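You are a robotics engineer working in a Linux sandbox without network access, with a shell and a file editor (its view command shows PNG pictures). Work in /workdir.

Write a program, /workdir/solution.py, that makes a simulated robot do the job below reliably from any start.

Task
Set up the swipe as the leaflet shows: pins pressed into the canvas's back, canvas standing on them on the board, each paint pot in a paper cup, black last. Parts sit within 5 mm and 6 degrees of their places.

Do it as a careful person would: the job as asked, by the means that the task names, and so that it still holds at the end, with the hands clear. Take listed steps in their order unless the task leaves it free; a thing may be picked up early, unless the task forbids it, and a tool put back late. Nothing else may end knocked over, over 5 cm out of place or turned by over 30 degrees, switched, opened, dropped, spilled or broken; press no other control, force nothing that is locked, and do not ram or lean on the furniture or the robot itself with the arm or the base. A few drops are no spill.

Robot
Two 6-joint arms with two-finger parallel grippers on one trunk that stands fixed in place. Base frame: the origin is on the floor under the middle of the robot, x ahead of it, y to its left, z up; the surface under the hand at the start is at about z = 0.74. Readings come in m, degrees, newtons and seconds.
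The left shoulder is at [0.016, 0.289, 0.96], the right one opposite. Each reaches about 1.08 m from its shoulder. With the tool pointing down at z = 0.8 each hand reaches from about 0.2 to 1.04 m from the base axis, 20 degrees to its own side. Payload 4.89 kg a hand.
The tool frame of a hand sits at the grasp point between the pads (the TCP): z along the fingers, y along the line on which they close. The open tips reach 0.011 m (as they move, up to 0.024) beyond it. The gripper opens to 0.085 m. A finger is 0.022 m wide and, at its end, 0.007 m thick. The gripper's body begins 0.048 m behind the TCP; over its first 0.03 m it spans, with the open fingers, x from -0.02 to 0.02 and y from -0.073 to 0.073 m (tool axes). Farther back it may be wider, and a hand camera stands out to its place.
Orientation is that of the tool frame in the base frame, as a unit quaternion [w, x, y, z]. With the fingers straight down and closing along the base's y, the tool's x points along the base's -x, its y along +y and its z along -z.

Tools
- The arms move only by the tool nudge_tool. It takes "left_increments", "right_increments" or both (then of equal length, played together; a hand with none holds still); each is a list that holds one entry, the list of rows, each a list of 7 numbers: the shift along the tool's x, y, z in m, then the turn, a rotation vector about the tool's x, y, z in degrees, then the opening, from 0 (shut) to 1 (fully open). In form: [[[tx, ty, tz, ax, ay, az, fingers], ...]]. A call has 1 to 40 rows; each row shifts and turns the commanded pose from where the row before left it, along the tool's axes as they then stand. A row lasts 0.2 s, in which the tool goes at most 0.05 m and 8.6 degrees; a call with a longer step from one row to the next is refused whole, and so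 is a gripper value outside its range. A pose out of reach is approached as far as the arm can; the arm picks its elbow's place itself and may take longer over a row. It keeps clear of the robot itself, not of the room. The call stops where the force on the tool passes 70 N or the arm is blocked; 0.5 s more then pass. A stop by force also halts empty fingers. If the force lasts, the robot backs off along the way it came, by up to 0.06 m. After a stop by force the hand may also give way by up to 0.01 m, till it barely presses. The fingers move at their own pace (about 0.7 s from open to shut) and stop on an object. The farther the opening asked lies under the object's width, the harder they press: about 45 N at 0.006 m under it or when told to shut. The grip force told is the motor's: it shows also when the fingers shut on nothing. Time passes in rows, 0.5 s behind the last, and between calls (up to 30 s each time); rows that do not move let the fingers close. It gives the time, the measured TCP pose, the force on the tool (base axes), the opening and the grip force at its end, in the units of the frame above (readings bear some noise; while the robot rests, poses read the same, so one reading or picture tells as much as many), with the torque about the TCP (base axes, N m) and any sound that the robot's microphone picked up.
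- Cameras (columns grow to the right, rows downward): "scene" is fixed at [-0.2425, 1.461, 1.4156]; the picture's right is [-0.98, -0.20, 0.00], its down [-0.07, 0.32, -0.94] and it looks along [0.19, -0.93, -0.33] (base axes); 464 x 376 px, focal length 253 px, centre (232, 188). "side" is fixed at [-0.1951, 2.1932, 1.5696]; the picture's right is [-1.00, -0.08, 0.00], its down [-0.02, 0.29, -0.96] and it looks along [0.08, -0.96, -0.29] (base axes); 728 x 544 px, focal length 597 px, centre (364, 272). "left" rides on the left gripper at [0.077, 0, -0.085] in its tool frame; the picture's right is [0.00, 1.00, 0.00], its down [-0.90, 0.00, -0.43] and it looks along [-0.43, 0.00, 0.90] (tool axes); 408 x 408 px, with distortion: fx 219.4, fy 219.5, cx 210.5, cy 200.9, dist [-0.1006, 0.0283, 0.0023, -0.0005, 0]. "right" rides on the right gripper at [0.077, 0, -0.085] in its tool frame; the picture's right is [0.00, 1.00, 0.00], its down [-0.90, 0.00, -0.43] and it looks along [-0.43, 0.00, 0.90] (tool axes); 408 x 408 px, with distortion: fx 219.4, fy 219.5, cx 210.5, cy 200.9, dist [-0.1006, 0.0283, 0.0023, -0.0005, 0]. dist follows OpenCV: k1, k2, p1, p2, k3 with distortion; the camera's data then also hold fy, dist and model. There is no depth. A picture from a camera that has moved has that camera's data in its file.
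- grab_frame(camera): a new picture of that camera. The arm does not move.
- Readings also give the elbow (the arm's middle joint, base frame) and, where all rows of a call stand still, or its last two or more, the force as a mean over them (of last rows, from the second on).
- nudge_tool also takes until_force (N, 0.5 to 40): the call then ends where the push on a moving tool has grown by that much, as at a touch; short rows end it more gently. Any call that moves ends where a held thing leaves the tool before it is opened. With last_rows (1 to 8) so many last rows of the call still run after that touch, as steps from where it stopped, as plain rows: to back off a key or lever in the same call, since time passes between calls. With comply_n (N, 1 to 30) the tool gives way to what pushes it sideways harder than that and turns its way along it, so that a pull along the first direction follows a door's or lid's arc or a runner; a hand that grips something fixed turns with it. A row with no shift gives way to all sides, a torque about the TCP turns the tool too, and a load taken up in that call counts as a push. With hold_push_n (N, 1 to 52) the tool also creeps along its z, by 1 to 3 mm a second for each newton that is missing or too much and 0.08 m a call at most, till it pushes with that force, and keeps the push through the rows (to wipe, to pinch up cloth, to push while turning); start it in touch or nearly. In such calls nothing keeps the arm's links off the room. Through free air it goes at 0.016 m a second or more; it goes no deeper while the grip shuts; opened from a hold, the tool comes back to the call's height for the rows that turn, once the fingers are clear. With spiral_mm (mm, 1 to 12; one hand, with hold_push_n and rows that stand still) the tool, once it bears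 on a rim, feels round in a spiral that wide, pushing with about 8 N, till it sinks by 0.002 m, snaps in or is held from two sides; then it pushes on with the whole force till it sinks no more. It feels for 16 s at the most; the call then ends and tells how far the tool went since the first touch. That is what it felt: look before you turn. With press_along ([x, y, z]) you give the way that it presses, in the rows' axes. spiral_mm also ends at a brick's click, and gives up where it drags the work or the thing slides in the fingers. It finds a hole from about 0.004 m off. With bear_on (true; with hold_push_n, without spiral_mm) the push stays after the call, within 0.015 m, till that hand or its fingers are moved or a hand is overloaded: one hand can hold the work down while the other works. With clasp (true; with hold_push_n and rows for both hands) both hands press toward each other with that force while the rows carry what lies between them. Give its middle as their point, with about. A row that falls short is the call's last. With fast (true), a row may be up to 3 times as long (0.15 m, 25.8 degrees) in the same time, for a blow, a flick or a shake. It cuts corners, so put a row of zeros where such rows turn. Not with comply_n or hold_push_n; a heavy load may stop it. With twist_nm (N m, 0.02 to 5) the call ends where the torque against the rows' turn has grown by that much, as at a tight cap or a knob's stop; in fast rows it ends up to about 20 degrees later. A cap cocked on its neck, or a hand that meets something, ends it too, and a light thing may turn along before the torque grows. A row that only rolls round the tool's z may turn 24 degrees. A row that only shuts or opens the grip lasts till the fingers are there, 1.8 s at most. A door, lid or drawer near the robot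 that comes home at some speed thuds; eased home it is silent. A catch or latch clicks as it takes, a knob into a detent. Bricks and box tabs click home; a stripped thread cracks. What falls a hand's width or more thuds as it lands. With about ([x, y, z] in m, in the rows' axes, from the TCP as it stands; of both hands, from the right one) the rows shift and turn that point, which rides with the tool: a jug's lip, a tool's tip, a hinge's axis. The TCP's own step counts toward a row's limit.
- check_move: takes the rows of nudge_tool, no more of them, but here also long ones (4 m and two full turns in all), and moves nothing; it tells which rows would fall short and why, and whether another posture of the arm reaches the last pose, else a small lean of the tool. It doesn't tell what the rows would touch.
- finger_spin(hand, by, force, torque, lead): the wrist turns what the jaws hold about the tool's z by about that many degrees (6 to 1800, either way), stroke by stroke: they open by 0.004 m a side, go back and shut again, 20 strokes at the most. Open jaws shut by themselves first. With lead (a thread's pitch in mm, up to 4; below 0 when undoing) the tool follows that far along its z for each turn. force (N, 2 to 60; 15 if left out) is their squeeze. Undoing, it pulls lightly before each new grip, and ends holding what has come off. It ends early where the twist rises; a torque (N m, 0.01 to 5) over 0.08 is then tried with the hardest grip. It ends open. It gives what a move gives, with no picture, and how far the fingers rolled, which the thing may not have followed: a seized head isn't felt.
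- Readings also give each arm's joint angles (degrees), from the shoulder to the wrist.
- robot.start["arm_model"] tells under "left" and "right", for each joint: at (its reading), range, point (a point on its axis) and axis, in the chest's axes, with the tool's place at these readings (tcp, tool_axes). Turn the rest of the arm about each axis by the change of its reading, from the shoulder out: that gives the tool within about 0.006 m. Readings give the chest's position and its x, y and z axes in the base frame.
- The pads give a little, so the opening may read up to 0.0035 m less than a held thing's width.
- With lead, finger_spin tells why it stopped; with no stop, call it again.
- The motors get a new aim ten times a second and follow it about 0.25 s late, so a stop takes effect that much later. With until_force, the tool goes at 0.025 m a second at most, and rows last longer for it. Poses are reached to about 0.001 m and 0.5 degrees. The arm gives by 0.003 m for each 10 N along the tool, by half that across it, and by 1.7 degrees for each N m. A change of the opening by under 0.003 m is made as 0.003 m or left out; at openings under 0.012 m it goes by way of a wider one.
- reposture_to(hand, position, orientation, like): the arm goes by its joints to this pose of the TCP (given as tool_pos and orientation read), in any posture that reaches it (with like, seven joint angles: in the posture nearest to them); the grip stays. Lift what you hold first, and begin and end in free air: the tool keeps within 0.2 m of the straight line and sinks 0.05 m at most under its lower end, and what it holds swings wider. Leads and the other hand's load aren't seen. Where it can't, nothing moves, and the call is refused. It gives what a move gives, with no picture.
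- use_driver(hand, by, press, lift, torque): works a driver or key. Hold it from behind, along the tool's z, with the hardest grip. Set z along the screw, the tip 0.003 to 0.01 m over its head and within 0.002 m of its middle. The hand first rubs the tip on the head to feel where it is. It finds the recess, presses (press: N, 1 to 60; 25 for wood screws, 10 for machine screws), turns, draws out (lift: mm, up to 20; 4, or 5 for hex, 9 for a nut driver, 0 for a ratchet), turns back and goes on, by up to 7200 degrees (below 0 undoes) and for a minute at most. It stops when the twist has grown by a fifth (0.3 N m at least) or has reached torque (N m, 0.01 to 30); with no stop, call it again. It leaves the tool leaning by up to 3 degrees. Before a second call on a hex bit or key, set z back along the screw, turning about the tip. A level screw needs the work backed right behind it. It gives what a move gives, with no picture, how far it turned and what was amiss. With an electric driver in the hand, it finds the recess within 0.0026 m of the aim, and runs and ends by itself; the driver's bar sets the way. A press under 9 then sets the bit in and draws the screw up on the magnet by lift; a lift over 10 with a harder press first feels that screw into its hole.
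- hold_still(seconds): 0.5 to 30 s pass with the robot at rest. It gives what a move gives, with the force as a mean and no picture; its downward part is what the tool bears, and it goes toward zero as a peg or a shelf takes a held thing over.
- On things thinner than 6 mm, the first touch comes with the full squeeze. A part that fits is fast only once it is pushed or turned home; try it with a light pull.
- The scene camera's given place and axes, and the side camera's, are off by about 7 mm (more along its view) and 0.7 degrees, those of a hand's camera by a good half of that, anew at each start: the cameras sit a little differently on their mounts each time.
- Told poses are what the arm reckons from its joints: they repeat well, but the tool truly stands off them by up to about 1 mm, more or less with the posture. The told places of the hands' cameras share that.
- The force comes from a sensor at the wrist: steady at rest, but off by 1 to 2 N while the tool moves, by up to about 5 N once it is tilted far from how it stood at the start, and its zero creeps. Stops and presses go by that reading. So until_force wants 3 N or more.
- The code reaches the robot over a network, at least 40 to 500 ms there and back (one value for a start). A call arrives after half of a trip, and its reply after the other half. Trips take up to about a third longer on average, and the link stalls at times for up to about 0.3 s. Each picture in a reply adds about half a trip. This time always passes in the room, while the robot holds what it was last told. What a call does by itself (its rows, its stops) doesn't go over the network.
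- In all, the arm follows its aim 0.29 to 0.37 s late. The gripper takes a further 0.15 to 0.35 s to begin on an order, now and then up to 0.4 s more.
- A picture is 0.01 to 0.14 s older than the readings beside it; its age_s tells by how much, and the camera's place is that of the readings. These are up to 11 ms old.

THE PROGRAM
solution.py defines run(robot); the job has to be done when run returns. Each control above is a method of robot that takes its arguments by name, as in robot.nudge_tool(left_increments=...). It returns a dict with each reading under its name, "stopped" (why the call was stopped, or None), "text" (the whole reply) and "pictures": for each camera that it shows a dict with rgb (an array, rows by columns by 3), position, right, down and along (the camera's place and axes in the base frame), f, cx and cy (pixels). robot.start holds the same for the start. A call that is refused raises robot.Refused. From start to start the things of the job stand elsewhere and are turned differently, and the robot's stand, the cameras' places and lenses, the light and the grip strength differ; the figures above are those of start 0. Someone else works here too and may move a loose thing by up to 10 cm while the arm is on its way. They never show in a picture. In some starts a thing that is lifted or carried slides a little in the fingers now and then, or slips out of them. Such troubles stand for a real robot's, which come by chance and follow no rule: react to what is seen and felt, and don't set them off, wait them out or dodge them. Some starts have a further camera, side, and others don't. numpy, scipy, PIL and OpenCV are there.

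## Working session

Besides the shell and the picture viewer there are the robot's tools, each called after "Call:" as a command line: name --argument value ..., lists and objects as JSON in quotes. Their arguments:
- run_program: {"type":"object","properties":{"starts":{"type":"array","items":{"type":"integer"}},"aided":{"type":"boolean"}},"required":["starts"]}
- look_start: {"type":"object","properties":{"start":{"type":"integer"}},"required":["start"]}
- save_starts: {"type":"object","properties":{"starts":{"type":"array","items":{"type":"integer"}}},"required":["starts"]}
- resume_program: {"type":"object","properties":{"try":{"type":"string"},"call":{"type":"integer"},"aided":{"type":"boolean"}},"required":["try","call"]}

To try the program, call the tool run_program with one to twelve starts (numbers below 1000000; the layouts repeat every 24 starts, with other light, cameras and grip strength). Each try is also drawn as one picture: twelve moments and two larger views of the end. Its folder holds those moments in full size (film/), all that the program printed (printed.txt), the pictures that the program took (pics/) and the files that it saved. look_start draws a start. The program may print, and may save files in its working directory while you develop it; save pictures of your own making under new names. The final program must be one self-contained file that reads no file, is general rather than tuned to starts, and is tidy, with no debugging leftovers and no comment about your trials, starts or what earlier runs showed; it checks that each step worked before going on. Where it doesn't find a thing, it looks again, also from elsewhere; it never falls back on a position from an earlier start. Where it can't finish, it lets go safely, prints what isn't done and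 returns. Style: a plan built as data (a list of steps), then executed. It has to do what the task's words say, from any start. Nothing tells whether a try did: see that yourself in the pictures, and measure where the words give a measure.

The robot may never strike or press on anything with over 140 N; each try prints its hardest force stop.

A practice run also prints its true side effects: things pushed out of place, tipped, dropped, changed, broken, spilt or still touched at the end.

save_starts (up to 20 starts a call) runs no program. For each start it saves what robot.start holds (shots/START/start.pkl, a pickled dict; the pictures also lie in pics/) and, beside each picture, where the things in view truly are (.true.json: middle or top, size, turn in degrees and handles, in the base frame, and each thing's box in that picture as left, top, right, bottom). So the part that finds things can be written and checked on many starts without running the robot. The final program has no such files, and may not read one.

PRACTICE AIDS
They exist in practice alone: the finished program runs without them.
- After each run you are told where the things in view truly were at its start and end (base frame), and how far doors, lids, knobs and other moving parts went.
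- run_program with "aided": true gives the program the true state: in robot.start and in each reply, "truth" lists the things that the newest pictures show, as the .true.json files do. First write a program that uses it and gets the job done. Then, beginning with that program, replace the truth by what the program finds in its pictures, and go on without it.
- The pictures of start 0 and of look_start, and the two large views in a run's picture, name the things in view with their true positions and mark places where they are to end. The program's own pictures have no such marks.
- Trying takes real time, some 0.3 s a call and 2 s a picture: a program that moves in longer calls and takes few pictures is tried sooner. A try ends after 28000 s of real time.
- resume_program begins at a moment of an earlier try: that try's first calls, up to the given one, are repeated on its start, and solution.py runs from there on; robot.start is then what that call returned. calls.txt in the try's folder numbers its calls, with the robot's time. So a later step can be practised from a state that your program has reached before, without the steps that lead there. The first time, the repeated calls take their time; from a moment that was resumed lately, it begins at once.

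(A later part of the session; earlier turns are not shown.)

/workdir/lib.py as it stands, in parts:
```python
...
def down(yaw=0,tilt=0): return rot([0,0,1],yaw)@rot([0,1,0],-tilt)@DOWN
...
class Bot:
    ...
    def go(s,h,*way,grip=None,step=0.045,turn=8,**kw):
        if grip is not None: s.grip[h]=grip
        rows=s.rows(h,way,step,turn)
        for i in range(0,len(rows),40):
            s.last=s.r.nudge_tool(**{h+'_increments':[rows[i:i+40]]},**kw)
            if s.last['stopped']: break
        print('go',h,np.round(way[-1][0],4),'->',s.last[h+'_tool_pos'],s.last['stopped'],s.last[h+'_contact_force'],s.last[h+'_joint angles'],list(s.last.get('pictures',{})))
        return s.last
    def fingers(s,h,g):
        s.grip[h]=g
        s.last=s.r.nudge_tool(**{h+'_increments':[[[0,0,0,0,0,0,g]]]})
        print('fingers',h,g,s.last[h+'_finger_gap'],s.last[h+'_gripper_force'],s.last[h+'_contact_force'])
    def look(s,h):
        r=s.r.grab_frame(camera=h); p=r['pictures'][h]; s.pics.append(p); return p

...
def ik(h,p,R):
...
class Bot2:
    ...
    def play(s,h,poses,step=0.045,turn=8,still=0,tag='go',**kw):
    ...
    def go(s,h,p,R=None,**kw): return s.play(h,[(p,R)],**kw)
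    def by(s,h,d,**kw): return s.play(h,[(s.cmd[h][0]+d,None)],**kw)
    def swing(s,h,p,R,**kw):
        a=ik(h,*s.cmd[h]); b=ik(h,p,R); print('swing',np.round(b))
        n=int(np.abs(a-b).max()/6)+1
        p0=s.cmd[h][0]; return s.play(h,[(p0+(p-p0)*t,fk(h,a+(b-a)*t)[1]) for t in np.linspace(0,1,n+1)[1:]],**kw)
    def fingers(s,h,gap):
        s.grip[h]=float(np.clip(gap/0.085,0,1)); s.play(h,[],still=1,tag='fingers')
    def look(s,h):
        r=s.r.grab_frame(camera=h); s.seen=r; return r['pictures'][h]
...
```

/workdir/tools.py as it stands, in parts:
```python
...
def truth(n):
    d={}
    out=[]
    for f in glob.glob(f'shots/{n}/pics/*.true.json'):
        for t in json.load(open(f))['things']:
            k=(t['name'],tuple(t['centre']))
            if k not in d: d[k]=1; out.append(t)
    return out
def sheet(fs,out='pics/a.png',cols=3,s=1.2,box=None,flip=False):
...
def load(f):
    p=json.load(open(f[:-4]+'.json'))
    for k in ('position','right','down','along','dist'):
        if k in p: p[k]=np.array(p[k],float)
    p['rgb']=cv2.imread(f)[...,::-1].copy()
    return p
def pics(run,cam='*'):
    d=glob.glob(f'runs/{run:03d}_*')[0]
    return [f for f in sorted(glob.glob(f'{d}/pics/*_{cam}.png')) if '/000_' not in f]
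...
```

View /workdir/pics/a.png

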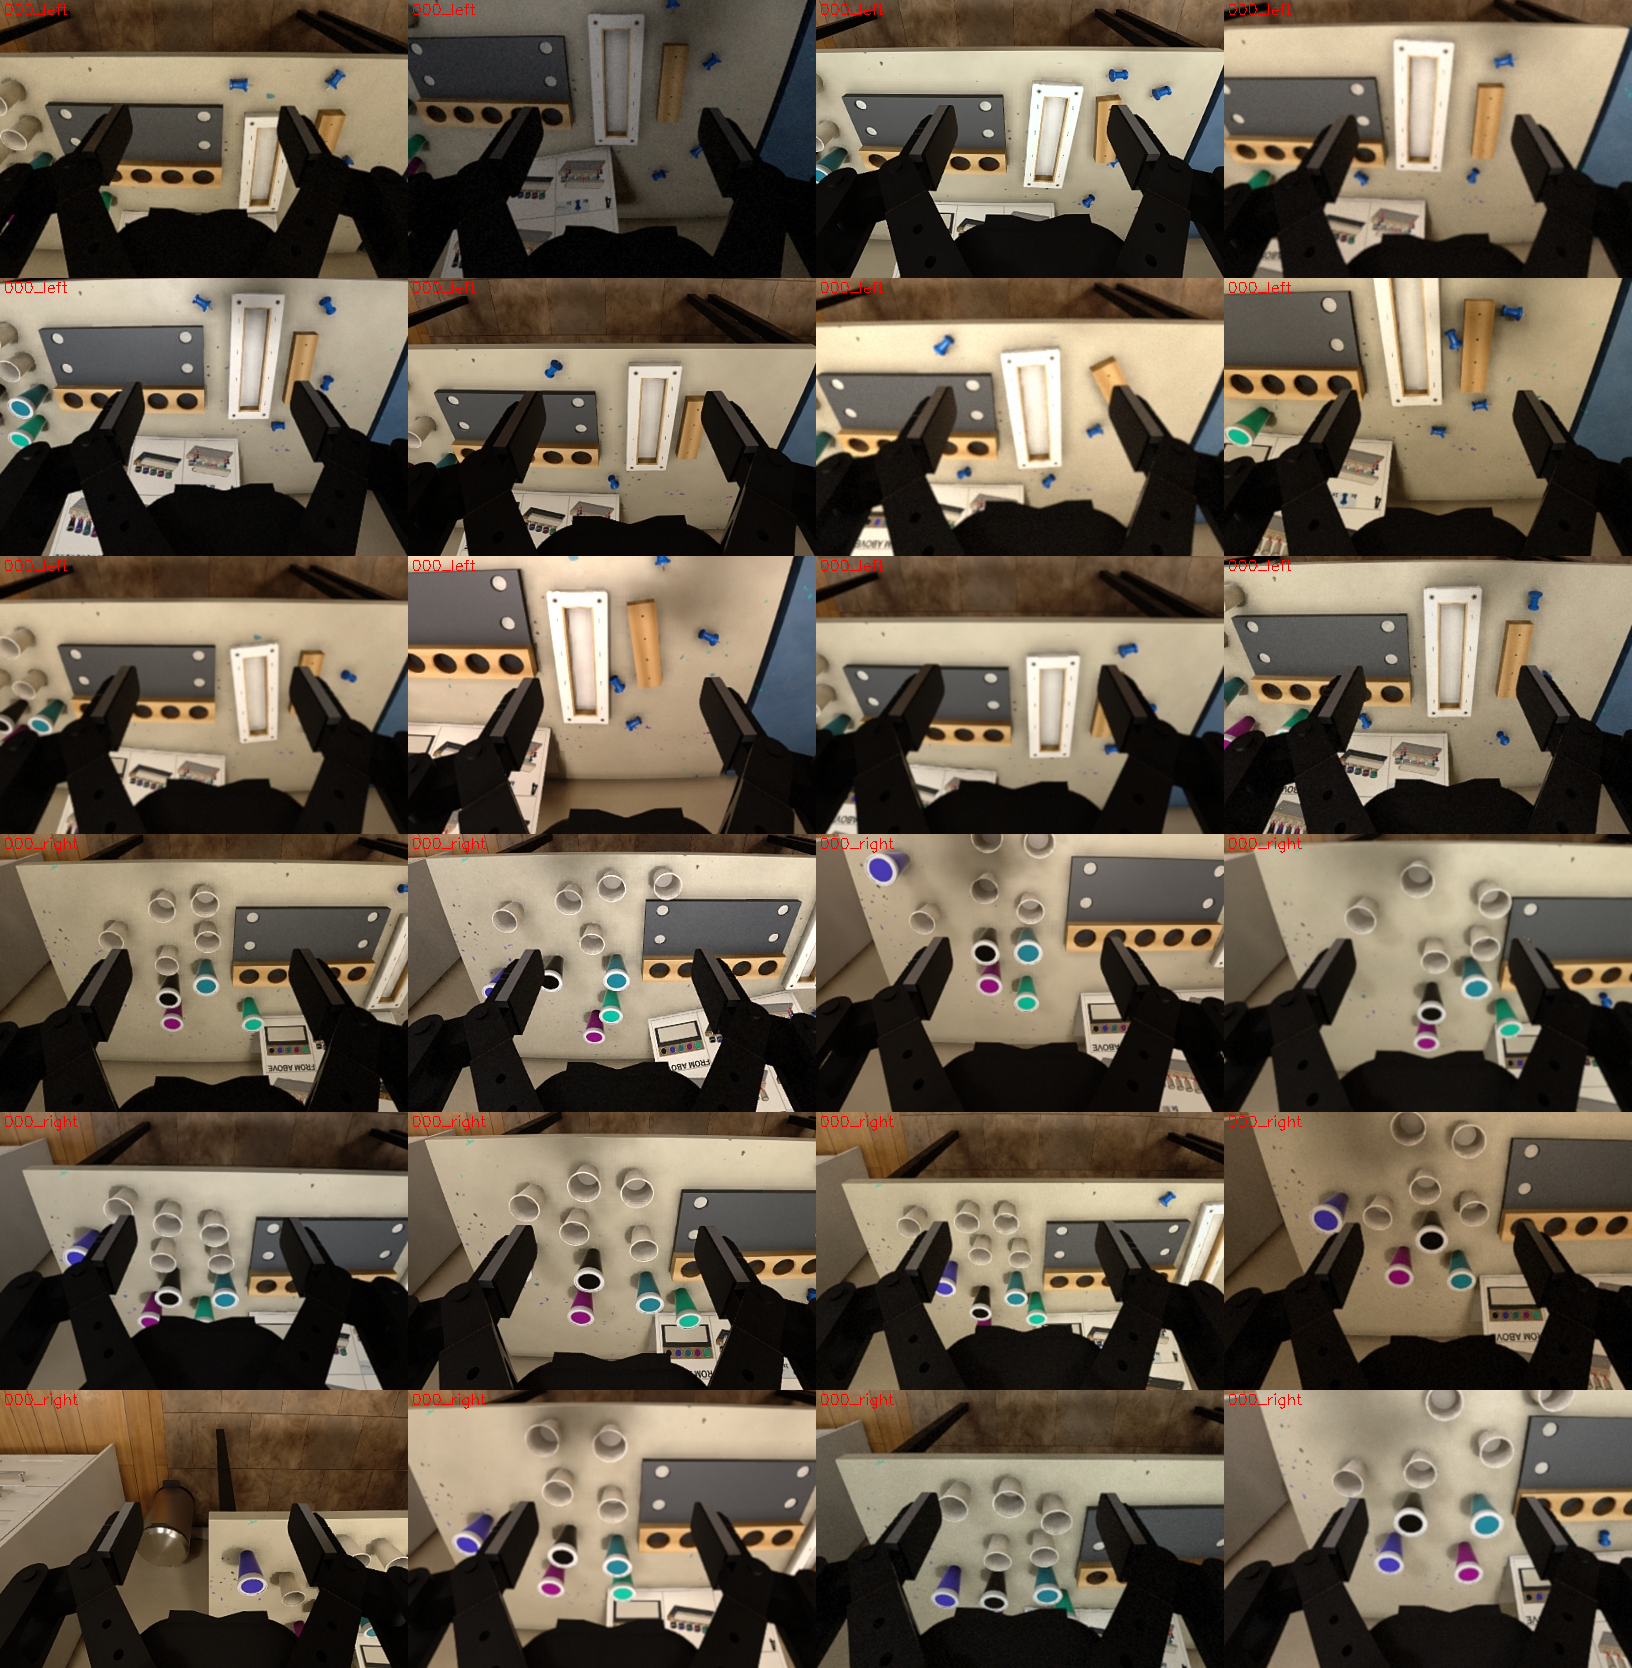

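```bash
cd /workdir; mkdir -p src; cat > src/a_geometry.py <<'E'
"""Sets up a paint swipe: pins into the canvas, canvas onto the board, cups into the rack, pots into the cups."""
import itertools

import cv2
import numpy as np
from scipy.ndimage import gaussian_filter1d, map_coordinates
from scipy.optimize import least_squares
from scipy.spatial.transform import Rotation

# ---------------------------------------------------------------- the kit (metres; heights above the table)

TABLE = 0.74
CANVAS_HALF = np.array([0.1525, 0.051])
CANVAS_HIGH = 0.022
CANVAS_BAR = 0.024
CORNERS = np.array([[-1, -1], [-1, 1], [1, -1], [1, 1]])
HOLES = CORNERS * [0.139, 0.0375]

# The board's frame lies amid its four spots; x runs along it and y points to the rack.
BOARD_HIGH, SPOT_HIGH, RACK_HIGH = 0.008, 0.005, 0.034
WELLS = np.array([[0.069 * k, 0.1] for k in range(-2, 3)])
LEAFLET_ORDER = ("green", "magenta", "teal", "violet", "black")

CUP_HIGH, CUP_RADIUS = 0.055, 0.027
POT_HIGH, POT_RADIUS = 0.076, 0.029

UP = np.array([0.0, 0.0, 1.0])


# ---------------------------------------------------------------- geometry

def unit(v):
    v = np.asarray(v, float)
    return v / np.linalg.norm(v, axis=-1, keepdims=True)


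def rot_x(deg):
    c, s = np.cos(np.radians(deg)), np.sin(np.radians(deg))
    return np.array([[1, 0, 0], [0, c, -s], [0, s, c]])


def rot_y(deg):
    c, s = np.cos(np.radians(deg)), np.sin(np.radians(deg))
    return np.array([[c, 0, s], [0, 1, 0], [-s, 0, c]])


def rot_z(deg):
    c, s = np.cos(np.radians(deg)), np.sin(np.radians(deg))
    return np.array([[c, -s, 0], [s, c, 0], [0, 0, 1]])


def turn_of(matrix):
    """Rotation vector of a matrix, in degrees."""
    return np.degrees(Rotation.from_matrix(matrix).as_rotvec())


def turn_by(vector):
    return Rotation.from_rotvec(np.radians(vector)).as_matrix()


def heading(deg):
    return rot_z(deg)[:, 0]


def bearing(v):
    return float(np.degrees(np.arctan2(v[1], v[0])))


def wrap(deg, period=360):
    return (deg + period / 2) % period - period / 2


def at_height(xy, z):
    xy = np.asarray(xy, float)[..., :2]
    return np.concatenate([xy, np.full(xy.shape[:-1] + (1,), z)], -1)


def apart(a, b):
    """Distance in the table's plane."""
    return np.linalg.norm(np.asarray(a)[..., :2] - np.asarray(b)[..., :2], axis=-1)


def placed(frame, local):
    """Points of a flat frame (x, y, yaw) in the base frame."""
    return np.asarray(local, float) @ rot_z(frame[2])[:2, :2].T + frame[:2]


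def fit_frame(local, seen):
    """The flat frame that takes the local points nearest to the seen ones."""
    local, seen = np.asarray(local, float), np.asarray(seen, float)[:, :2]
    a, b = local - local.mean(0), seen - seen.mean(0)
    yaw = bearing([np.sum(a * b), np.sum(a[:, 0] * b[:, 1] - a[:, 1] * b[:, 0])])
    return np.array([*(seen.mean(0) - rot_z(yaw)[:2, :2] @ local.mean(0)), yaw])


def facing(yaw, lean=0.0):
    """Tool pointing down, leaned toward the bearing yaw; the camera rides on the side away from that bearing."""
    return rot_z(yaw) @ rot_y(-lean) @ FINGERS_DOWN


FINGERS_DOWN = np.diag([-1.0, 1.0, -1.0])

E
cat > src/c_vision.py <<'E'

# ---------------------------------------------------------------- pictures

CAMERA_AT = np.array([0.0768, 0.0, -0.085])


class View:
    """A hand camera's picture, placed by the told pose and the present estimate of the mount's error."""

    def __init__(self, picture, mount, gap):
        self.picture, self.mount, self.gap = picture, mount, gap
        self.rgb = np.asarray(picture["rgb"], np.float32)
        self.told_at = np.asarray(picture["position"], float)
        self.told_axes = Rotation.from_matrix(np.array([picture[k] for k in ("right", "down", "along")]).T).as_matrix()
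        self.focal = np.array([picture["f"], picture.get("fy", picture["f"])], float)
        self.centre = np.array([picture["cx"], picture["cy"]], float) - 0.5
        self.lens = np.asarray(picture.get("dist", np.zeros(5)), float)
        self.light = np.log(self.rgb.mean(2) + 8)
        self.pale = np.log(self.rgb.min(2) + 8)

    def pose(self, mount=None):
        mount = self.mount if mount is None else mount
        return self.told_at + self.told_axes @ mount[:3], self.told_axes @ turn_by(mount[3:])

    def pixels(self, points, mount=None):
        origin, axes = self.pose(mount)
        local = (np.asarray(points, float) - origin) @ axes
        depth = np.maximum(local[..., 2], 1e-4)
        x, y = np.clip(local[..., 0] / depth, -3, 3), np.clip(local[..., 1] / depth, -3, 3)
        k1, k2, p1, p2, k3 = self.lens
        r2 = x * x + y * y
        gain = 1 + r2 * (k1 + r2 * (k2 + r2 * k3))
        bent = np.stack([x * gain + 2 * p1 * x * y + p2 * (r2 + 2 * x * x),
                         y * gain + 2 * p2 * x * y + p1 * (r2 + 2 * y * y)], -1)
        return bent * self.focal + self.centre

    def rays(self, pixels):
        bent = (np.asarray(pixels, float).reshape(-1, 1, 2) - self.centre) / self.focal
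        flat = cv2.undistortPointsIter(bent, np.eye(3), self.lens, None, None, (3, 30, 1e-8)).reshape(-1, 2)
        return unit(at_height(flat, 1.0) @ self.pose()[1].T)

    def on_plane(self, pixels, z):
        origin, rays = self.pose()[0], self.rays(pixels)
        return origin + rays * ((z - origin[2]) / np.minimum(rays[:, 2:], -1e-3))

    def shows(self, points):
        """Whether points lie in the picture and clear of the hand's own fingers."""
        pixels = self.pixels(points)
        u, v = pixels[..., 0], pixels[..., 1]
        rows, columns = self.light.shape
        x, y = (u - self.centre[0]) / self.focal[0], (v - self.centre[1]) / self.focal[1]
        between = (np.abs(x) < 7.5 * self.gap / 2 - 0.06) & (y < 0.62)
        return (u > 1) & (u < columns - 2) & (v > 1) & (v < rows - 2) & ((y < 0.07 + 1.1 * self.gap) | between)

    def sample(self, image, points):
        pixels = self.pixels(points).astype(np.float32)
        grid = pixels.reshape(-1, pixels.shape[-2], 2)
        values = cv2.remap(image, grid[..., 0], grid[..., 1], cv2.INTER_LINEAR, borderMode=cv2.BORDER_REPLICATE)
        return values.reshape(pixels.shape[:-1] + image.shape[2:])

    def grain(self, point):
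        """The size of a pixel at a point."""
        return float(np.linalg.norm(point - self.pose()[0]) / self.focal[0])


def spokes(count):
    angles = np.arange(count) * 2 * np.pi / count
    return np.stack([np.cos(angles), np.sin(angles), np.zeros(count)], -1)


# Round features: the image they show in, a radius that is light, radii that are darker, the contrast that counts fully.
MARKS = {
    "hole": ("light", 0.009, (0.0,), 0.3),
    "spot": ("light", 0.009, (0.018,), 0.4),
    "well": ("light", 0.029, (0.019,), 0.3),
    "rim": ("light", 0.0262, (0.0215, 0.031), 0.08),
    "lid": ("pale", 0.026, (0.017,), 0.4),
}


def find_marks(view, kind, z, around, reach, least):
    """Round features of a kind in the plane z, as rows of x, y, z and score, the best first."""
    image, light, darker, full = MARKS[kind]
    step = 0.001 if reach < 0.12 else 0.0015
    axis = np.arange(-reach - 0.035, reach + 0.035, step)
    grid = at_height(np.stack(np.meshgrid(around[0] + axis, around[1] + axis, indexing="ij"), -1), z)
    flat = cv2.GaussianBlur(view.sample(getattr(view, image), grid), (0, 0), 0.0006 / step)
    shown = view.shows(grid).astype(np.float32)

    def shifted(layer, offset):
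        shift = np.array([[1, 0, -offset[1] / step], [0, 1, -offset[0] / step]])
        return cv2.warpAffine(layer, shift, layer.shape[::-1])

    total, count = np.zeros_like(flat), np.zeros_like(flat)
    for spoke in spokes(20):
        seen = shifted(shown, spoke * max(light, *darker)) > 0.99
        contrast = shifted(flat, spoke * light) - sum(shifted(flat, spoke * r) for r in darker) / len(darker)
        total += seen * np.tanh(contrast / full)
        count += seen
    score = cv2.GaussianBlur(total / np.maximum(count, 17) * (count >= 14), (0, 0), 1.0)
    window = np.ones((2 * int(min(light, 0.02) / step) + 1,) * 2, np.uint8)
    peaks = (score >= cv2.dilate(score, window)) & (score > least) & (apart(grid, around) < reach)
    found = np.column_stack([grid[peaks], score[peaks]])
    return found[np.argsort(-found[:, 3])]


def fit_ring(view, image, centre, radius, shape, slack=0.004):
    """Fits a level circle to an edge (shape +1: lighter outside, -1: darker outside) or a light ridge (shape 0).

    Gives its centre, its radius and the share of it that was seen, or None."""
    centre, ways = np.array(centre[:3], float), spokes(48)
    step, blur = 0.0002, max(0.0005, 0.6 * view.grain(centre))
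    for span in (slack, max(0.002, 2 * blur)):
        radii = radius + np.arange(-span - 3 * blur, span + 3 * blur, step)
        points = centre + ways[:, None] * radii[:, None]
        profile = gaussian_filter1d(view.sample(getattr(view, image), points).astype(float), blur / step, axis=1, mode="nearest")
        slope = np.gradient(profile, axis=1)
        strength = shape * slope if shape else -np.gradient(slope, axis=1)
        strength[:, np.abs(radii - radius) > span] = -1
        best, top = radii[strength.argmax(1)], strength.max(1)
        usable = view.shows(centre + ways * radius) & (top > 0.15 * np.percentile(top, 75))
        if usable.sum() < 20:
            return None
        design, found = at_height(ways, 1.0)[usable], best[usable]
        triples = np.random.default_rng(0).integers(0, len(found), (60, 3))
        guesses = np.einsum("nij,nj->ni", np.linalg.pinv(design[triples]), found[triples])
        tolerance = max(0.0005, 0.6 * blur)
        errors = np.minimum(np.abs(guesses @ design.T - found), 1.5 * tolerance)
        fit = guesses[(errors ** 2).sum(1).argmin()]
        for _ in range(3):
            good = np.abs(design @ fit - found) < 1.5 * tolerance
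            if good.sum() < 16:
                return None
            fit = np.linalg.lstsq(design[good], found[good], rcond=None)[0]
        centre[:2] += fit[:2]
        radius = fit[2]
    return centre, radius, good.sum() / len(ways)


def fit_hole(view, centre):
    """The middle of one of the canvas's holes near a point, or None."""
    centre = np.array(centre[:3], float)
    axis = np.arange(-0.0105, 0.0106, 0.0003)
    offsets = at_height(np.stack(np.meshgrid(axis, axis), -1), 0.0)
    radius = np.linalg.norm(offsets, axis=-1)
    border, design = (radius > 0.0075) & (radius < 0.0105), at_height(offsets, 1.0)
    for _ in range(5):
        patch = view.sample(view.light, centre + offsets)
        dark = design @ np.linalg.lstsq(design[border], patch[border], rcond=None)[0] - patch
        depth = dark[radius < 0.005].max()
        weight = np.maximum(dark - 0.3 * depth, 0) * (radius < 0.0065)
        if depth < 0.12:
            return None
        centre += np.tensordot(weight, offsets, 2) / weight.sum()
    return centre if view.shows(centre + 0.007 * spokes(8)).all() and dark[border].std() < 0.25 * depth else None


def fit_spot(view, centre):
    ring = fit_ring(view, "light", centre, 0.013, -1)
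    return ring[0] if ring and ring[2] > 0.6 and abs(ring[1] - 0.013) < 0.002 else None


def fit_well(view, centre):
    ring = fit_ring(view, "light", centre, 0.024, 1, 0.005)
    return ring[0] if ring and ring[2] > 0.5 and abs(ring[1] - 0.024) < 0.003 else None


def match_frames(local, candidates, tolerance):
    """Frames that lay a pattern on found points (a list of them for each of its points), as (matches, frame), best first."""
    results = []
    for i, j in itertools.combinations(range(len(local)), 2):
        length = apart(local[i], local[j])
        for a, b in itertools.product(candidates[i], candidates[j]):
            if abs(apart(a, b) - length) < tolerance + 0.02 * length:
                frame = fit_frame(local[[i, j]], [a, b])
                pairs = {}
                for k, (point, found) in enumerate(zip(placed(frame, local), candidates)):
                    if len(found) and apart(found, point).min() < 2 * tolerance:
                        pairs[k] = found[apart(found, point).argmin()]
                frame = fit_frame(local[list(pairs)], list(pairs.values())) if len(pairs) > 1 else frame
                error = sum(apart(placed(frame, local[k]), found) for k, found in pairs.items())
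                results.append((len(pairs) - error / (4 * tolerance), pairs, frame))
    return [(pairs, frame) for _, pairs, frame in sorted(results, key=lambda result: -result[0])]

E
cat > dev.py <<'E'
import glob,json,pickle,time
src=''.join(open(f).read() for f in sorted(glob.glob('/workdir/src/*.py')))
exec(src)
from tools import sheet,load,pics,truth
np.set_printoptions(precision=4,suppress=True,linewidth=200)
def V(f,mount=None,gap=0.085): return View(load(f),np.zeros(6) if mount is None else mount,gap)
E
cat > t1.py <<'E'
from dev import *
from collections import defaultdict
st=defaultdict(list)
for n in range(24):
    T=truth(n)
    for h in ('left','right'):
        v=V(f'shots/{n}/pics/000_{h}.png')
        c=[t for t in T if 'canvas' in t['name']][0]
        H=placed(np.array([*c['centre'][:2],c['yaw']]),HOLES)
        for kind,z,tr,least in (('hole',0.762,H,0.3),('rim',0.795,np.array([t['centre'] for t in T if 'cup' in t['name']]),0.3),('lid',0.816,np.array([t['centre'] for t in T if 'pot' in t['name']]),0.5)):
            if (kind=='hole')!=(h=='left'): continue
            t0=time.time();m=find_marks(v,kind,z,[0.85,0.25 if h=='left' else -0.4],0.35,least);dt=time.time()-t0
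            vis=[x for x in tr if v.shows(at_height(x,z)+spokes(8)*(0.01 if kind=='hole' else 0.03)).all()]
            good=[round(max([k[3] for k in m if apart(k,x)<0.012],default=0),2) for x in vis]
            bad=[round(k[3],2) for k in m if apart(tr,k).min()>0.012]
            st[kind].append((n,[float(g) for g in good],[float(b) for b in bad[:4]],len(bad),round(dt,2)))
for k in st:
    print(k)
    for r in st[k]: print('  ',*r)
E
python3 t1.py
```

```text
hole
   0 [0.89, 0.9, 0.94, 0.95] [0.92, 0.92, 0.87, 0.84] 163 0.2
   1 [0.95] [0.91, 0.9, 0.88, 0.87] 153 0.19
   2 [0.96, 0.96, 0.93, 0.96] [0.95, 0.94, 0.91, 0.91] 260 0.17
   3 [0.95, 0.96, 0.96, 0.96] [0.96, 0.92, 0.9, 0.88] 171 0.17
   4 [0.89, 0.89, 0.76, 0.72] [0.94, 0.9, 0.89, 0.88] 138 0.17
   5 [0.96, 0.97, 0.94, 0.86] [0.92, 0.92, 0.91, 0.9] 220 0.16
   6 [0.97, 0.97, 0.97, 0.95] [0.93, 0.9, 0.86, 0.86] 182 0.17
   7 [0.8, 0.84, 0.72, 0.7] [0.9, 0.89, 0.88, 0.87] 107 0.16
   8 [0.95, 0.95, 0.94, 0.94] [0.92, 0.92, 0.92, 0.88] 189 0.2
   9 [0.68, 0.89, 0.9] [0.87, 0.84, 0.84, 0.82] 113 0.17
   10 [0.93, 0.94, 0.93, 0.95] [0.95, 0.93, 0.93, 0.91] 151 0.18
   11 [0.9, 0.9, 0.72, 0.68] [0.88, 0.87, 0.86, 0.85] 122 0.15
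   12 [0.95, 0.97, 0.97, 0.95] [0.92, 0.89, 0.89, 0.88] 206 0.22
   13 [0.88, 0.94, 0.79, 0.78] [0.86, 0.85, 0.85, 0.85] 117 0.16
   14 [0.98, 0.97, 0.98, 0.97] [0.96, 0.96, 0.95, 0.94] 261 0.16
   15 [0.96, 0.96, 0.95, 0.94] [0.94, 0.9, 0.89, 0.88] 211 0.19
   16 [0.95, 0.95, 0.94, 0.92] [0.94, 0.93, 0.92, 0.92] 249 0.16
   17 [0.96, 0.97, 0.92] [0.89, 0.88, 0.86, 0.86] 150 0.17
   18 [0.93, 0.94, 0.81, 0.81] [0.94, 0.92, 0.88, 0.88] 176 0.14
   19 [0.84, 0.85] [0.86, 0.85, 0.84, 0.82] 149 0.18
   20 [0.96, 0.97, 0.97, 0.97] [0.87, 0.87, 0.87, 0.86] 186 0.16
   21 [0.94, 0.94, 0.0] [0.91, 0.91, 0.9, 0.88] 166 0.17
   22 [0.94] [0.96, 0.91, 0.88, 0.88] 122 0.18
   23 [0.94, 0.95, 0.94, 0.92] [0.91, 0.9, 0.9, 0.89] 204 0.16
rim
   0 [0.78, 0.83, 0.79, 0.8, 0.82] [0.98, 0.94, 0.43, 0.38] 9 0.18
   1 [0.79, 0.77, 0.8, 0.84] [0.99, 0.98, 0.97, 0.96] 18 0.18
   2 [0.71, 0.74, 0.77, 0.67, 0.74] [0.97, 0.97, 0.95, 0.63] 23 0.22
   3 [0.66, 0.69, 0.74, 0.71, 0.76] [0.99, 0.98, 0.96, 0.95] 16 0.21
   4 [0.77, 0.8, 0.75, 0.76] [0.99, 0.96, 0.57, 0.43] 11 0.26
   5 [0.57, 0.53] [0.99, 0.96, 0.46, 0.43] 19 0.21
   6 [0.81, 0.8, 0.75] [0.99, 0.93, 0.47, 0.36] 16 0.19
   7 [0.67, 0.67] [0.96, 0.95, 0.73, 0.47] 20 0.17
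   8 [0.73, 0.67, 0.77, 0.79] [0.99, 0.98, 0.98, 0.47] 15 0.16
   9 [] [0.93, 0.45, 0.37, 0.34] 6 0.19
   10 [0.78, 0.74, 0.73] [0.98, 0.97, 0.48, 0.41] 11 0.19
   11 [0.77, 0.76, 0.75, 0.78] [0.52, 0.43, 0.43, 0.43] 20 0.2
   12 [0.76, 0.67, 0.75, 0.71] [0.99, 0.95, 0.88, 0.48] 15 0.23
   13 [0.76, 0.77, 0.69, 0.73] [0.98, 0.97, 0.83, 0.83] 27 0.22
   14 [0.76, 0.76, 0.74, 0.76, 0.77] [0.98, 0.9, 0.52, 0.42] 17 0.22
   15 [0.79, 0.73] [0.95, 0.44, 0.41, 0.4] 17 0.25
   16 [0.76, 0.74] [0.98, 0.97, 0.78, 0.48] 26 0.19
   17 [0.77, 0.83, 0.8, 0.79, 0.76] [0.99, 0.99, 0.96, 0.56] 22 0.2
   18 [0.72, 0.69] [0.97, 0.97, 0.57, 0.52] 22 0.17
   19 [0.79, 0.76, 0.72, 0.7] [0.98, 0.95, 0.93, 0.47] 16 0.19
   20 [0.76, 0.79, 0.75] [0.97, 0.94, 0.81, 0.78] 20 0.21
   21 [0.78, 0.72, 0.68, 0.72] [0.97, 0.95, 0.94, 0.48] 20 0.2
   22 [0.77, 0.7, 0.74, 0.78] [0.98, 0.96, 0.46, 0.43] 17 0.2
   23 [0.78, 0.76, 0.74, 0.74, 0.72] [0.99, 0.93, 0.91, 0.9] 21 0.17
lid
   0 [1.0, 1.0] [0.92, 0.88, 0.75, 0.66] 9 0.19
   1 [0.97, 0.99, 0.99, 0.99] [0.99, 0.89, 0.8, 0.75] 8 0.12
   2 [0.98, 0.99] [0.99, 0.86, 0.84, 0.76] 11 0.18
   3 [0.97, 0.98, 0.97, 0.96, 0.99] [0.91, 0.84, 0.82, 0.78] 9 0.22
   4 [0.97] [0.89, 0.8, 0.78, 0.63] 6 0.17
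   5 [0.0, 0.0] [0.96, 0.95, 0.87, 0.81] 11 0.19
   6 [0.0, 1.0] [0.99, 0.88, 0.78, 0.68] 13 0.19
   7 [0.94] [0.98, 0.82, 0.79, 0.72] 8 0.18
   8 [0.98, 0.96, 0.99] [0.85, 0.79, 0.77, 0.74] 8 0.16
   9 [0.98] [0.64, 0.59] 2 0.17
   10 [0.95] [0.98, 0.8, 0.63, 0.59] 10 0.17
   11 [] [0.82, 0.81, 0.68, 0.6] 11 0.18
   12 [0.97, 0.98] [0.79, 0.73, 0.72, 0.7] 8 0.16
   13 [0.93, 0.95, 0.96] [0.82, 0.81, 0.8, 0.72] 9 0.17
   14 [0.99] [0.78, 0.78, 0.75, 0.69] 9 0.19
   15 [] [0.98, 0.9, 0.71, 0.66] 7 0.15
   16 [0.95] [0.99, 0.88, 0.75, 0.73] 10 0.2
   17 [0.98, 0.98, 0.99] [0.86, 0.82, 0.78, 0.78] 10 0.18
   18 [0.97, 0.98] [0.74, 0.73, 0.71, 0.71] 6 0.18
   19 [0.96, 0.93, 0.97] [0.8, 0.76, 0.65, 0.61] 9 0.23
   20 [0.99, 0.99] [0.86, 0.79, 0.77, 0.7] 9 0.17
   21 [0.95, 0.94, 0.97] [0.81, 0.73, 0.73, 0.69] 14 0.14
   22 [0.98, 0.99] [0.86, 0.85, 0.58, 0.54] 7 0.16
   23 [0.83, 0.91, 0.96] [0.85, 0.77, 0.76, 0.72] 14 0.16
```

```bash
cd /workdir; cat > main.py <<'E'
def run(robot):
    b=Bot2(robot)
    def view(h,target,dist,yaw,tilt):
        R=down(yaw,tilt); ray=R@unit([-0.12,0,1]); p=np.asarray(target)-ray*dist-R@[0.077,0,-0.085]
        q=ik(h,p,R)
        if q is None: print('no',yaw,tilt); return
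        b.swing(h,p,R,still=2); pic=b.look(h); P,Q=b.pose(h)
        print('cam',np.round(Q.T@(pic['position']-P)*1000,1),np.round(Q.T@pic['along'],4))
    b.go('right',[0.55,-0.55,1.0],down(0))
    h='left'
    for t,d,yaw,tilt in [((0.79,0.08,0.75),0.33,0,0),((0.79,0.08,0.75),0.3,0,25),((0.75,0.08,0.75),0.26,-70,10),((0.75,0.08,0.75),0.26,60,0),((0.7,0.08,0.75),0.26,120,0),((0.7,0.08,0.75),0.26,-130,0),((0.68,0.08,0.75),0.22,-20,-20),((0.68,0.1,0.76),0.2,-20,0),((0.68,0.1,0.76),0.2,-20,35),((0.9,0.1,0.76),0.22,-20,30),((0.76,-0.02,0.76),0.22,-30,15)]:
        view(h,t,d,yaw,tilt)
    b.swing(h,np.array([0.64,0.24,0.85]),down(0)); b.fingers(h,0)
    b.go(h,[0.64,0.24,0.775],still=2)
    b.by(h,-UP*0.02,until_force=4,step=0.002); b.play(h,[],still=3)
    b.by(h,UP*0.01,still=3)
    b.by(h,-UP*0.02,until_force=15,step=0.002); b.play(h,[],still=3)
    b.by(h,UP*0.01,still=3)
    b.play(h,[],still=8,hold_push_n=10); b.play(h,[],still=3)
    b.by(h,UP*0.01,still=3)
    b.fingers(h,0.085)
    b.swing(h,np.array([0.6,0.45,0.95]),down(0))
    h='right'
    for t,d,yaw,tilt in [((0.79,-0.14,0.75),0.33,0,0),((0.79,-0.14,0.75),0.3,0,25),((0.77,-0.14,0.75),0.28,80,10),((0.77,-0.14,0.75),0.28,-60,0),((0.75,-0.2,0.75),0.28,130,0),((0.75,-0.2,0.75),0.28,-130,0),((0.72,-0.2,0.75),0.26,20,-20),((0.8,-0.24,0.76),0.22,20,5),((0.8,-0.24,0.76),0.24,20,35),((0.82,-0.04,0.76),0.24,30,25)]:
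        view(h,t,d,yaw,tilt)
E
cat lib.py main.py > solution.py
```

```text
(no output)
```

Call:
run_program --starts '[0]'

```text
start 0: the program ran to its end; ended at 133 s after 59 calls; force stops 0; side effects: none; picture: runs/008_start0/film.png
truly, at the start (base frame, m): narrow canvas middle [0.791, 0.125, 0.751], turned 2.0 degrees; small paper cup middle [0.671, -0.373, 0.768], turned 30.0 degrees; green paint pot middle [0.867, -0.389, 0.778], turned 8.0 degrees; small paper cup middle [0.668, -0.463, 0.768], turned -8.0 degrees; magenta paint pot middle [1.085, -0.479, 0.778], turned 164.0 degrees; small paper cup middle [0.65, -0.586, 0.768], turned -18.0 degrees; teal paint pot middle [0.987, -0.301, 0.778], turned 106.0 degrees; small paper cup middle [0.774, -0.378, 0.768], turned 24.0 degrees; violet paint pot middle [0.794, -0.622, 0.778], turned -32.0 degrees; small paper cup middle [0.806, -0.474, 0.768], turned -16.0 degrees; black paint pot middle [0.914, -0.474, 0.778], turned -4.0 degrees; blue push pin middle [0.769, 0.328, 0.752], turned 136.0 degrees; blue push pin middle [0.663, 0.333, 0.752], turned 69.0 degrees; blue push pin middle [0.951, 0.306, 0.752], turned 69.0 degrees; blue push pin middle [0.979, 0.052, 0.752], turned -167.0 degrees; pouring board middle [0.796, -0.14, 0.757], turned -90.0 degrees
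truly, at the end (base frame, m): narrow canvas middle [0.791, 0.125, 0.751], turned 2.0 degrees; small paper cup middle [0.671, -0.373, 0.768], turned 30.0 degrees; green paint pot middle [0.867, -0.389, 0.778], turned 8.0 degrees; small paper cup middle [0.668, -0.463, 0.768], turned -8.0 degrees; magenta paint pot middle [1.085, -0.479, 0.778], turned 164.0 degrees; small paper cup middle [0.65, -0.586, 0.768], turned -18.0 degrees; teal paint pot middle [0.987, -0.301, 0.778], turned 106.0 degrees; small paper cup middle [0.774, -0.378, 0.768], turned 24.0 degrees; violet paint pot middle [0.794, -0.622, 0.778], turned -32.0 degrees; small paper cup middle [0.806, -0.474, 0.768], turned -16.0 degrees; black paint pot middle [0.914, -0.474, 0.778], turned -4.0 degrees; blue push pin middle [0.769, 0.328, 0.752], turned 136.0 degrees; blue push pin middle [0.663, 0.333, 0.752], turned 69.0 degrees; blue push pin middle [0.951, 0.306, 0.752], turned 69.0 degrees; blue push pin middle [0.979, 0.052, 0.752], turned -167.0 degrees; pouring board middle [0.796, -0.14, 0.757], turned -90.0 degrees
.  11.   0. 108. 118.  90. -18.]
78.3 go left [0.6004, 0.4495, 0.9513] err [ 0.4 -0.5  1.3] [-0.   0.   0.1] F [-0.5, 0.7, -0.7] T [-0.07, -0.07, 0.01] gap 0.0848 0.1  
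swing [11. 48.  0. 44. 92. 90. 11.]
83.9 go right [0.8266, -0.1404, 0.9929] err [-1.1 -0.4  0.3] [ 0. -0. -0.] F [0.2, -0.5, 0.8] T [0.07, 0.03, 0.0] gap 0.0853 0.0  
cam [ 75.9   0.4 -85. ] [-0.4296  0.0016  0.903 ]
swing [ 14.  28.   0.  93. 145.  96.  13.]
87.3 go right [0.7369, -0.1404, 0.9613] err [-0.5 -0.4  0.9] [-0.1  0.1 -0.1] F [0.4, 0.0, 0.5] T [0.01, 0.12, 0.01] gap 0.0853 0.1  
cam [ 75.8   0.4 -84.9] [-4.285e-01  2.000e-04  9.036e-01]
swing [  9.  38.   0.  69. 110.  81. -71.]
91.7 go right [0.7711, -0.1313, 0.9481] err [-0.5 -0.6  0.4] [ 0.1  0.1 -0.1] F [-0.1, 0.4, 0.6] T [-0.06, 0.0, -0.01] gap 0.0853 0.2  
cam [ 75.8  -0.7 -84.8] [-4.307e-01  3.000e-04  9.026e-01]
swing [  8.  41.   0.  63. 104.  90.  68.]
98.1 go right [0.791, -0.1779, 0.9434] err [-0.8 -0.1  0.4] [-0.2 -0.   0.2] F [0.1, 0.8, 0.5] T [-0.11, 0.05, -0.01] gap 0.0853 0.0  
cam [ 77.    0.8 -85.2] [-0.4292  0.0018  0.9033]
swing [  10.   32.    0.   78.  110.   90. -120.]
106.1 go right [0.7216, -0.167, 0.9441] err [-0.3 -0.4  1.1] [ 0.   0.1 -0.2] F [0.2, 0.0, 0.8] T [0.01, 0.03, -0.03] gap 0.0853 0.0  
cam [ 77.2  -1.2 -85.1] [-4.311e-01 -5.000e-04  9.023e-01]
swing [  5.  30.   0.  82. 112.  90. 135.]
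117.2 go right [0.7216, -0.2344, 0.9439] err [-0.3 -1.   0.9] [-0.1 -0.   0.1] F [0.2, -0.2, 0.5] T [0.04, 0.06, 0.0] gap 0.0853 0.1  
cam [ 77.4   0.3 -85. ] [-0.4287 -0.0019  0.9035]
swing [10. 65.  0. 22. 68. 93. -9.]
123.7 go right [0.815, -0.1662, 0.8974] err [-1.3 -1.2  0.4] [ 0.  -0.1 -0.1] F [-0.3, 0.1, 0.2] T [-0.02, -0.05, 0.01] gap 0.0853 0.1  
cam [ 75.9   0.  -85.4] [-4.301e-01  9.000e-04  9.028e-01]
swing [  4.  45.   0.  65. 114.  89. -16.]
126.8 go right [0.8362, -0.2269, 0.898] err [-0.4 -0.2  0.6] [-0.1  0.1 -0.2] F [-0.2, 0.1, 0.4] T [-0.03, -0.01, -0.01] gap 0.0853 0.1  
cam [ 75.7   0.4 -84.9] [-4.306e-01 -6.000e-04  9.025e-01]
swing [ -2.  28.   0. 107. 168.  78. -18.]
130.2 go right [0.7542, -0.2569, 0.9131] err [-0.4 -0.4 -0.2] [ 0.2 -0.2 -0. ] F [0.2, 0.1, 1.1] T [-0.01, 0.17, -0.02] gap 0.0853 0.1  
cam [ 75.6   0.  -84.5] [-0.4287  0.0014  0.9035]
swing [ 15.  41.   0.  77. 142.  84. -13.]
132.8 go right [0.8014, -0.0508, 0.9195] err [-0.5 -0.3  0.1] [-0.1  0.1  0.1] F [0.1, -0.1, 0.8] T [0.01, 0.09, 0.02] gap 0.0853 0.2  
cam [ 75.6   0.1 -84.4] [-4.303e-01  4.000e-04  9.027e-01]
```

```bash
cd /workdir; grep -v -E "^swing" runs/008_start0/printed.txt | cut -c1-330 | sed -n 1,38p;  python3 -c "
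from tools import *
sheet(pics(8),cols=6,s=0.65)
"
```

```text
1.6 go right [0.5502, -0.5498, 1.0] err [0.2 0.2 0. ] [ 0.2 -0.2  0. ] F [0.0, 0.3, 0.2] T [-0.03, 0.02, 0.0] gap 0.0853 0.0  
4.7 go left [0.8273, 0.0798, 0.9922] err [-0.4 -0.2 -0.4] [-0.1  0.   0. ] F [-0.3, 0.0, -0.4] T [0.01, -0.04, 0.0] gap 0.0853 0.1  
cam [ 76.7  -1.  -85. ] [-0.4297  0.001   0.903 ]
8.2 go left [0.7378, 0.079, 0.9605] err [ 0.4 -1.   0.1] [-0.1 -0.1 -0. ] F [0.1, -1.1, -0.4] T [0.14, 0.0, 0.06] gap 0.0853 0.0  
cam [ 76.5  -0.6 -84.7] [-0.4277 -0.      0.9038]
12.4 go left [0.7551, 0.0651, 0.9288] err [-0.1 -0.6  0.3] [ 0.   0.  -0.1] F [-0.2, -0.3, -0.6] T [0.05, -0.03, 0.01] gap 0.0853 0.0  
cam [ 76.2   0.  -84.4] [-4.298e-01 -4.000e-04  9.030e-01]
18.4 go left [0.7728, 0.1192, 0.9232] err [-0.2 -0.7  0.1] [ 0.1 -0.1  0. ] F [-0.1, 0.1, -0.7] T [0.0, -0.01, -0.01] gap 0.0853 0.0  
cam [ 77.4  -0.8 -84.7] [-0.4307  0.001   0.9024]
22.2 go left [0.6771, 0.1197, 0.9231] err [ 0.1 -0.2 -0. ] [-0.  -0.3 -0.1] F [-0.3, 0.2, -1.0] T [-0.01, -0.02, 0.0] gap 0.0853 0.1  
cam [ 78.    0.  -84.6] [-4.323e-01  4.000e-04  9.017e-01]
32.8 go left [0.6702, 0.0448, 0.9234] err [-0.2  0.1  0.3] [-0.   0.1 -0.2] F [-0.5, 0.3, -0.9] T [-0.03, -0.06, 0.01] gap 0.0853 0.0  
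cam [ 76.5   0.6 -84.5] [-4.302e-01  3.000e-04  9.028e-01]
38.0 go left [0.7677, 0.0476, 0.8577] err [-0.  -0.5 -0.3] [-0.1  0.  -0.2] F [0.4, 0.2, -1.0] T [0.0, 0.13, 0.0] gap 0.0853 0.2  
cam [ 76.7  -0.8 -84.7] [-0.4297  0.0016  0.9029]
41.2 go left [0.7301, 0.0814, 0.8736] err [ 0.1 -0.4  0. ] [ 0.2  0.4 -0.2] F [-0.1, -0.6, -1.2] T [0.09, 0.0, -0.01] gap 0.0853 0.0  
cam [ 76.3  -0.7 -84.7] [-4.314e-01 -2.000e-04  9.021e-01]
45.0 go left [0.6604, 0.1072, 0.8841] err [ 0.7 -0.2  0.6] [ 0.   0.3 -0.3] F [-0.6, -2.0, -0.8] T [0.2, -0.14, 0.19] gap 0.0853 0.1  
cam [ 76.3  -0.6 -84.8] [-0.429   0.0012  0.9033]
48.1 go left [0.8787, 0.1064, 0.9008] err [ 0.1 -1.4 -0.2] [-0.1 -0.  -0.3] F [-1.7, -1.4, -0.7] T [0.15, -0.22, 0.16] gap 0.0853 0.2  
cam [ 76.1  -0.6 -84.3] [-0.4306  0.      0.9026]
50.5 go left [0.7721, -0.0282, 0.9023] err [-0.5 -0.9  0.3] [-0.   0.   0.1] F [-0.1, 0.1, -0.8] T [-0.03, -0.03, 0.01] gap 0.0853 0.0  
cam [ 76.5  -0.4 -84.7] [-4.299e-01 -6.000e-04  9.029e-01]
53.1 go left [0.6401, 0.24, 0.8508] err [0.1 0.  0.8] [-0.3 -0.3 -0.3] F [-0.2, 0.6, -0.9] T [-0.08, -0.02, -0.01] gap 0.0853 0.0  
55.1 fingers left [0.6404, 0.2397, 0.8507] err [ 0.4 -0.3  0.7] [-0.1 -0.2 -0.3] F [-0.1, 0.2, -0.7] T [-0.01, -0.01, 0.0] gap 0.0 36.0  
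56.8 go left [0.6403, 0.2397, 0.7751] err [ 0.3 -0.3  0.1] [-0.1 -0.2 -0.3] F [0.2, 0.4, -0.5] T [-0.04, 0.04, 0.01] gap 0.0 36.2  
59.2 go left [0.64, 0.2396, 0.7637] err [ 0.  -0.4  8.7] [-0.1 -0.1 -0.3] F [0.4, -0.7, 0.6] T [0.12, 0.05, 0.0] gap 0.0 36.2 stopped in row 9 (left hand): the force on the tool changed by as much as was asked; the commanded pose now lies on the row's line, as far along as the tool got ["stopped in row 9 (left hand): the force o
60.7 go left [0.64, 0.2397, 0.7637] err [0.  0.1 0. ] [-0.  -0.1  0. ] F [-0.1, -1.0, 0.0] T [0.16, 0.01, 0.01] gap 0.0 35.8  
62.3 go left [0.64, 0.2398, 0.7736] err [ 0.   0.2 -0.1] [-0.  -0.1  0. ] F [0.1, 0.4, -1.5] T [-0.04, 0.02, 0.0] gap 0.0 36.2  
65.1 go left [0.6398, 0.2395, 0.7638] err [-0.2 -0.1 10.1] [0. 0. 0.] F [-0.6, -0.3, 0.0] T [0.05, -0.07, 0.02] gap 0.0 36.4 stopped in row 10 (left hand): the force on the tool changed by as much as was asked; the commanded pose now lies on the row's line, as far along as the tool got ["stopped in row 10 (left hand): the force 
66.5 go left [0.6398, 0.2395, 0.7638] err [0. 0. 0.] [0. 0. 0.] F [-0.5, -0.6, -0.5] T [0.11, -0.03, 0.02] gap 0.0 36.6  
68.2 go left [0.6399, 0.2395, 0.7736] err [ 0.1  0.  -0.2] [-0.  -0.1  0. ] F [-0.9, 0.1, -1.3] T [0.0, -0.13, 0.0] gap 0.0 36.2  
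70.6 go left [0.64, 0.2394, 0.7635] err [  0.2  -0.1 -10.3] [0. 0. 0.] F [-3.6, -0.2, 11.4] T [0.14, 0.06, 0.02] gap 0.0 35.9  
72.2 go left [0.64, 0.2394, 0.7635] err [0. 0. 0.] [0. 0. 0.] F [-3.2, 0.0, 11.1] T [0.11, 0.1, 0.01] gap 0.0 35.9  
73.8 go left [0.64, 0.2396, 0.7689] err [ 0.   0.2 -4.6] [-0.  -0.1  0. ] F [-0.5, 0.4, -1.0] T [-0.05, -0.03, -0.01] gap 0.0 36.5  
75.8 fingers left [0.64, 0.2396, 0.7689] err [0. 0. 0.] [0. 0. 0.] F [-0.6, 0.3, -1.0] T [-0.03, -0.05, -0.01] gap 0.0848 0.1  
78.3 go left [0.6004, 0.4495, 0.9513] err [ 0.4 -0.5  1.3] [-0.   0.   0.1] F [-0.5, 0.7, -0.7] T [-0.07, -0.07, 0.01] gap 0.0848 0.1  
83.9 go right [0.8266, -0.1404, 0.9929] err [-1.1 -0.4  0.3] [ 0. -0. -0.] F [0.2, -0.5, 0.8] T [0.07, 0.03, 0.0] gap 0.0853 0.0  
```

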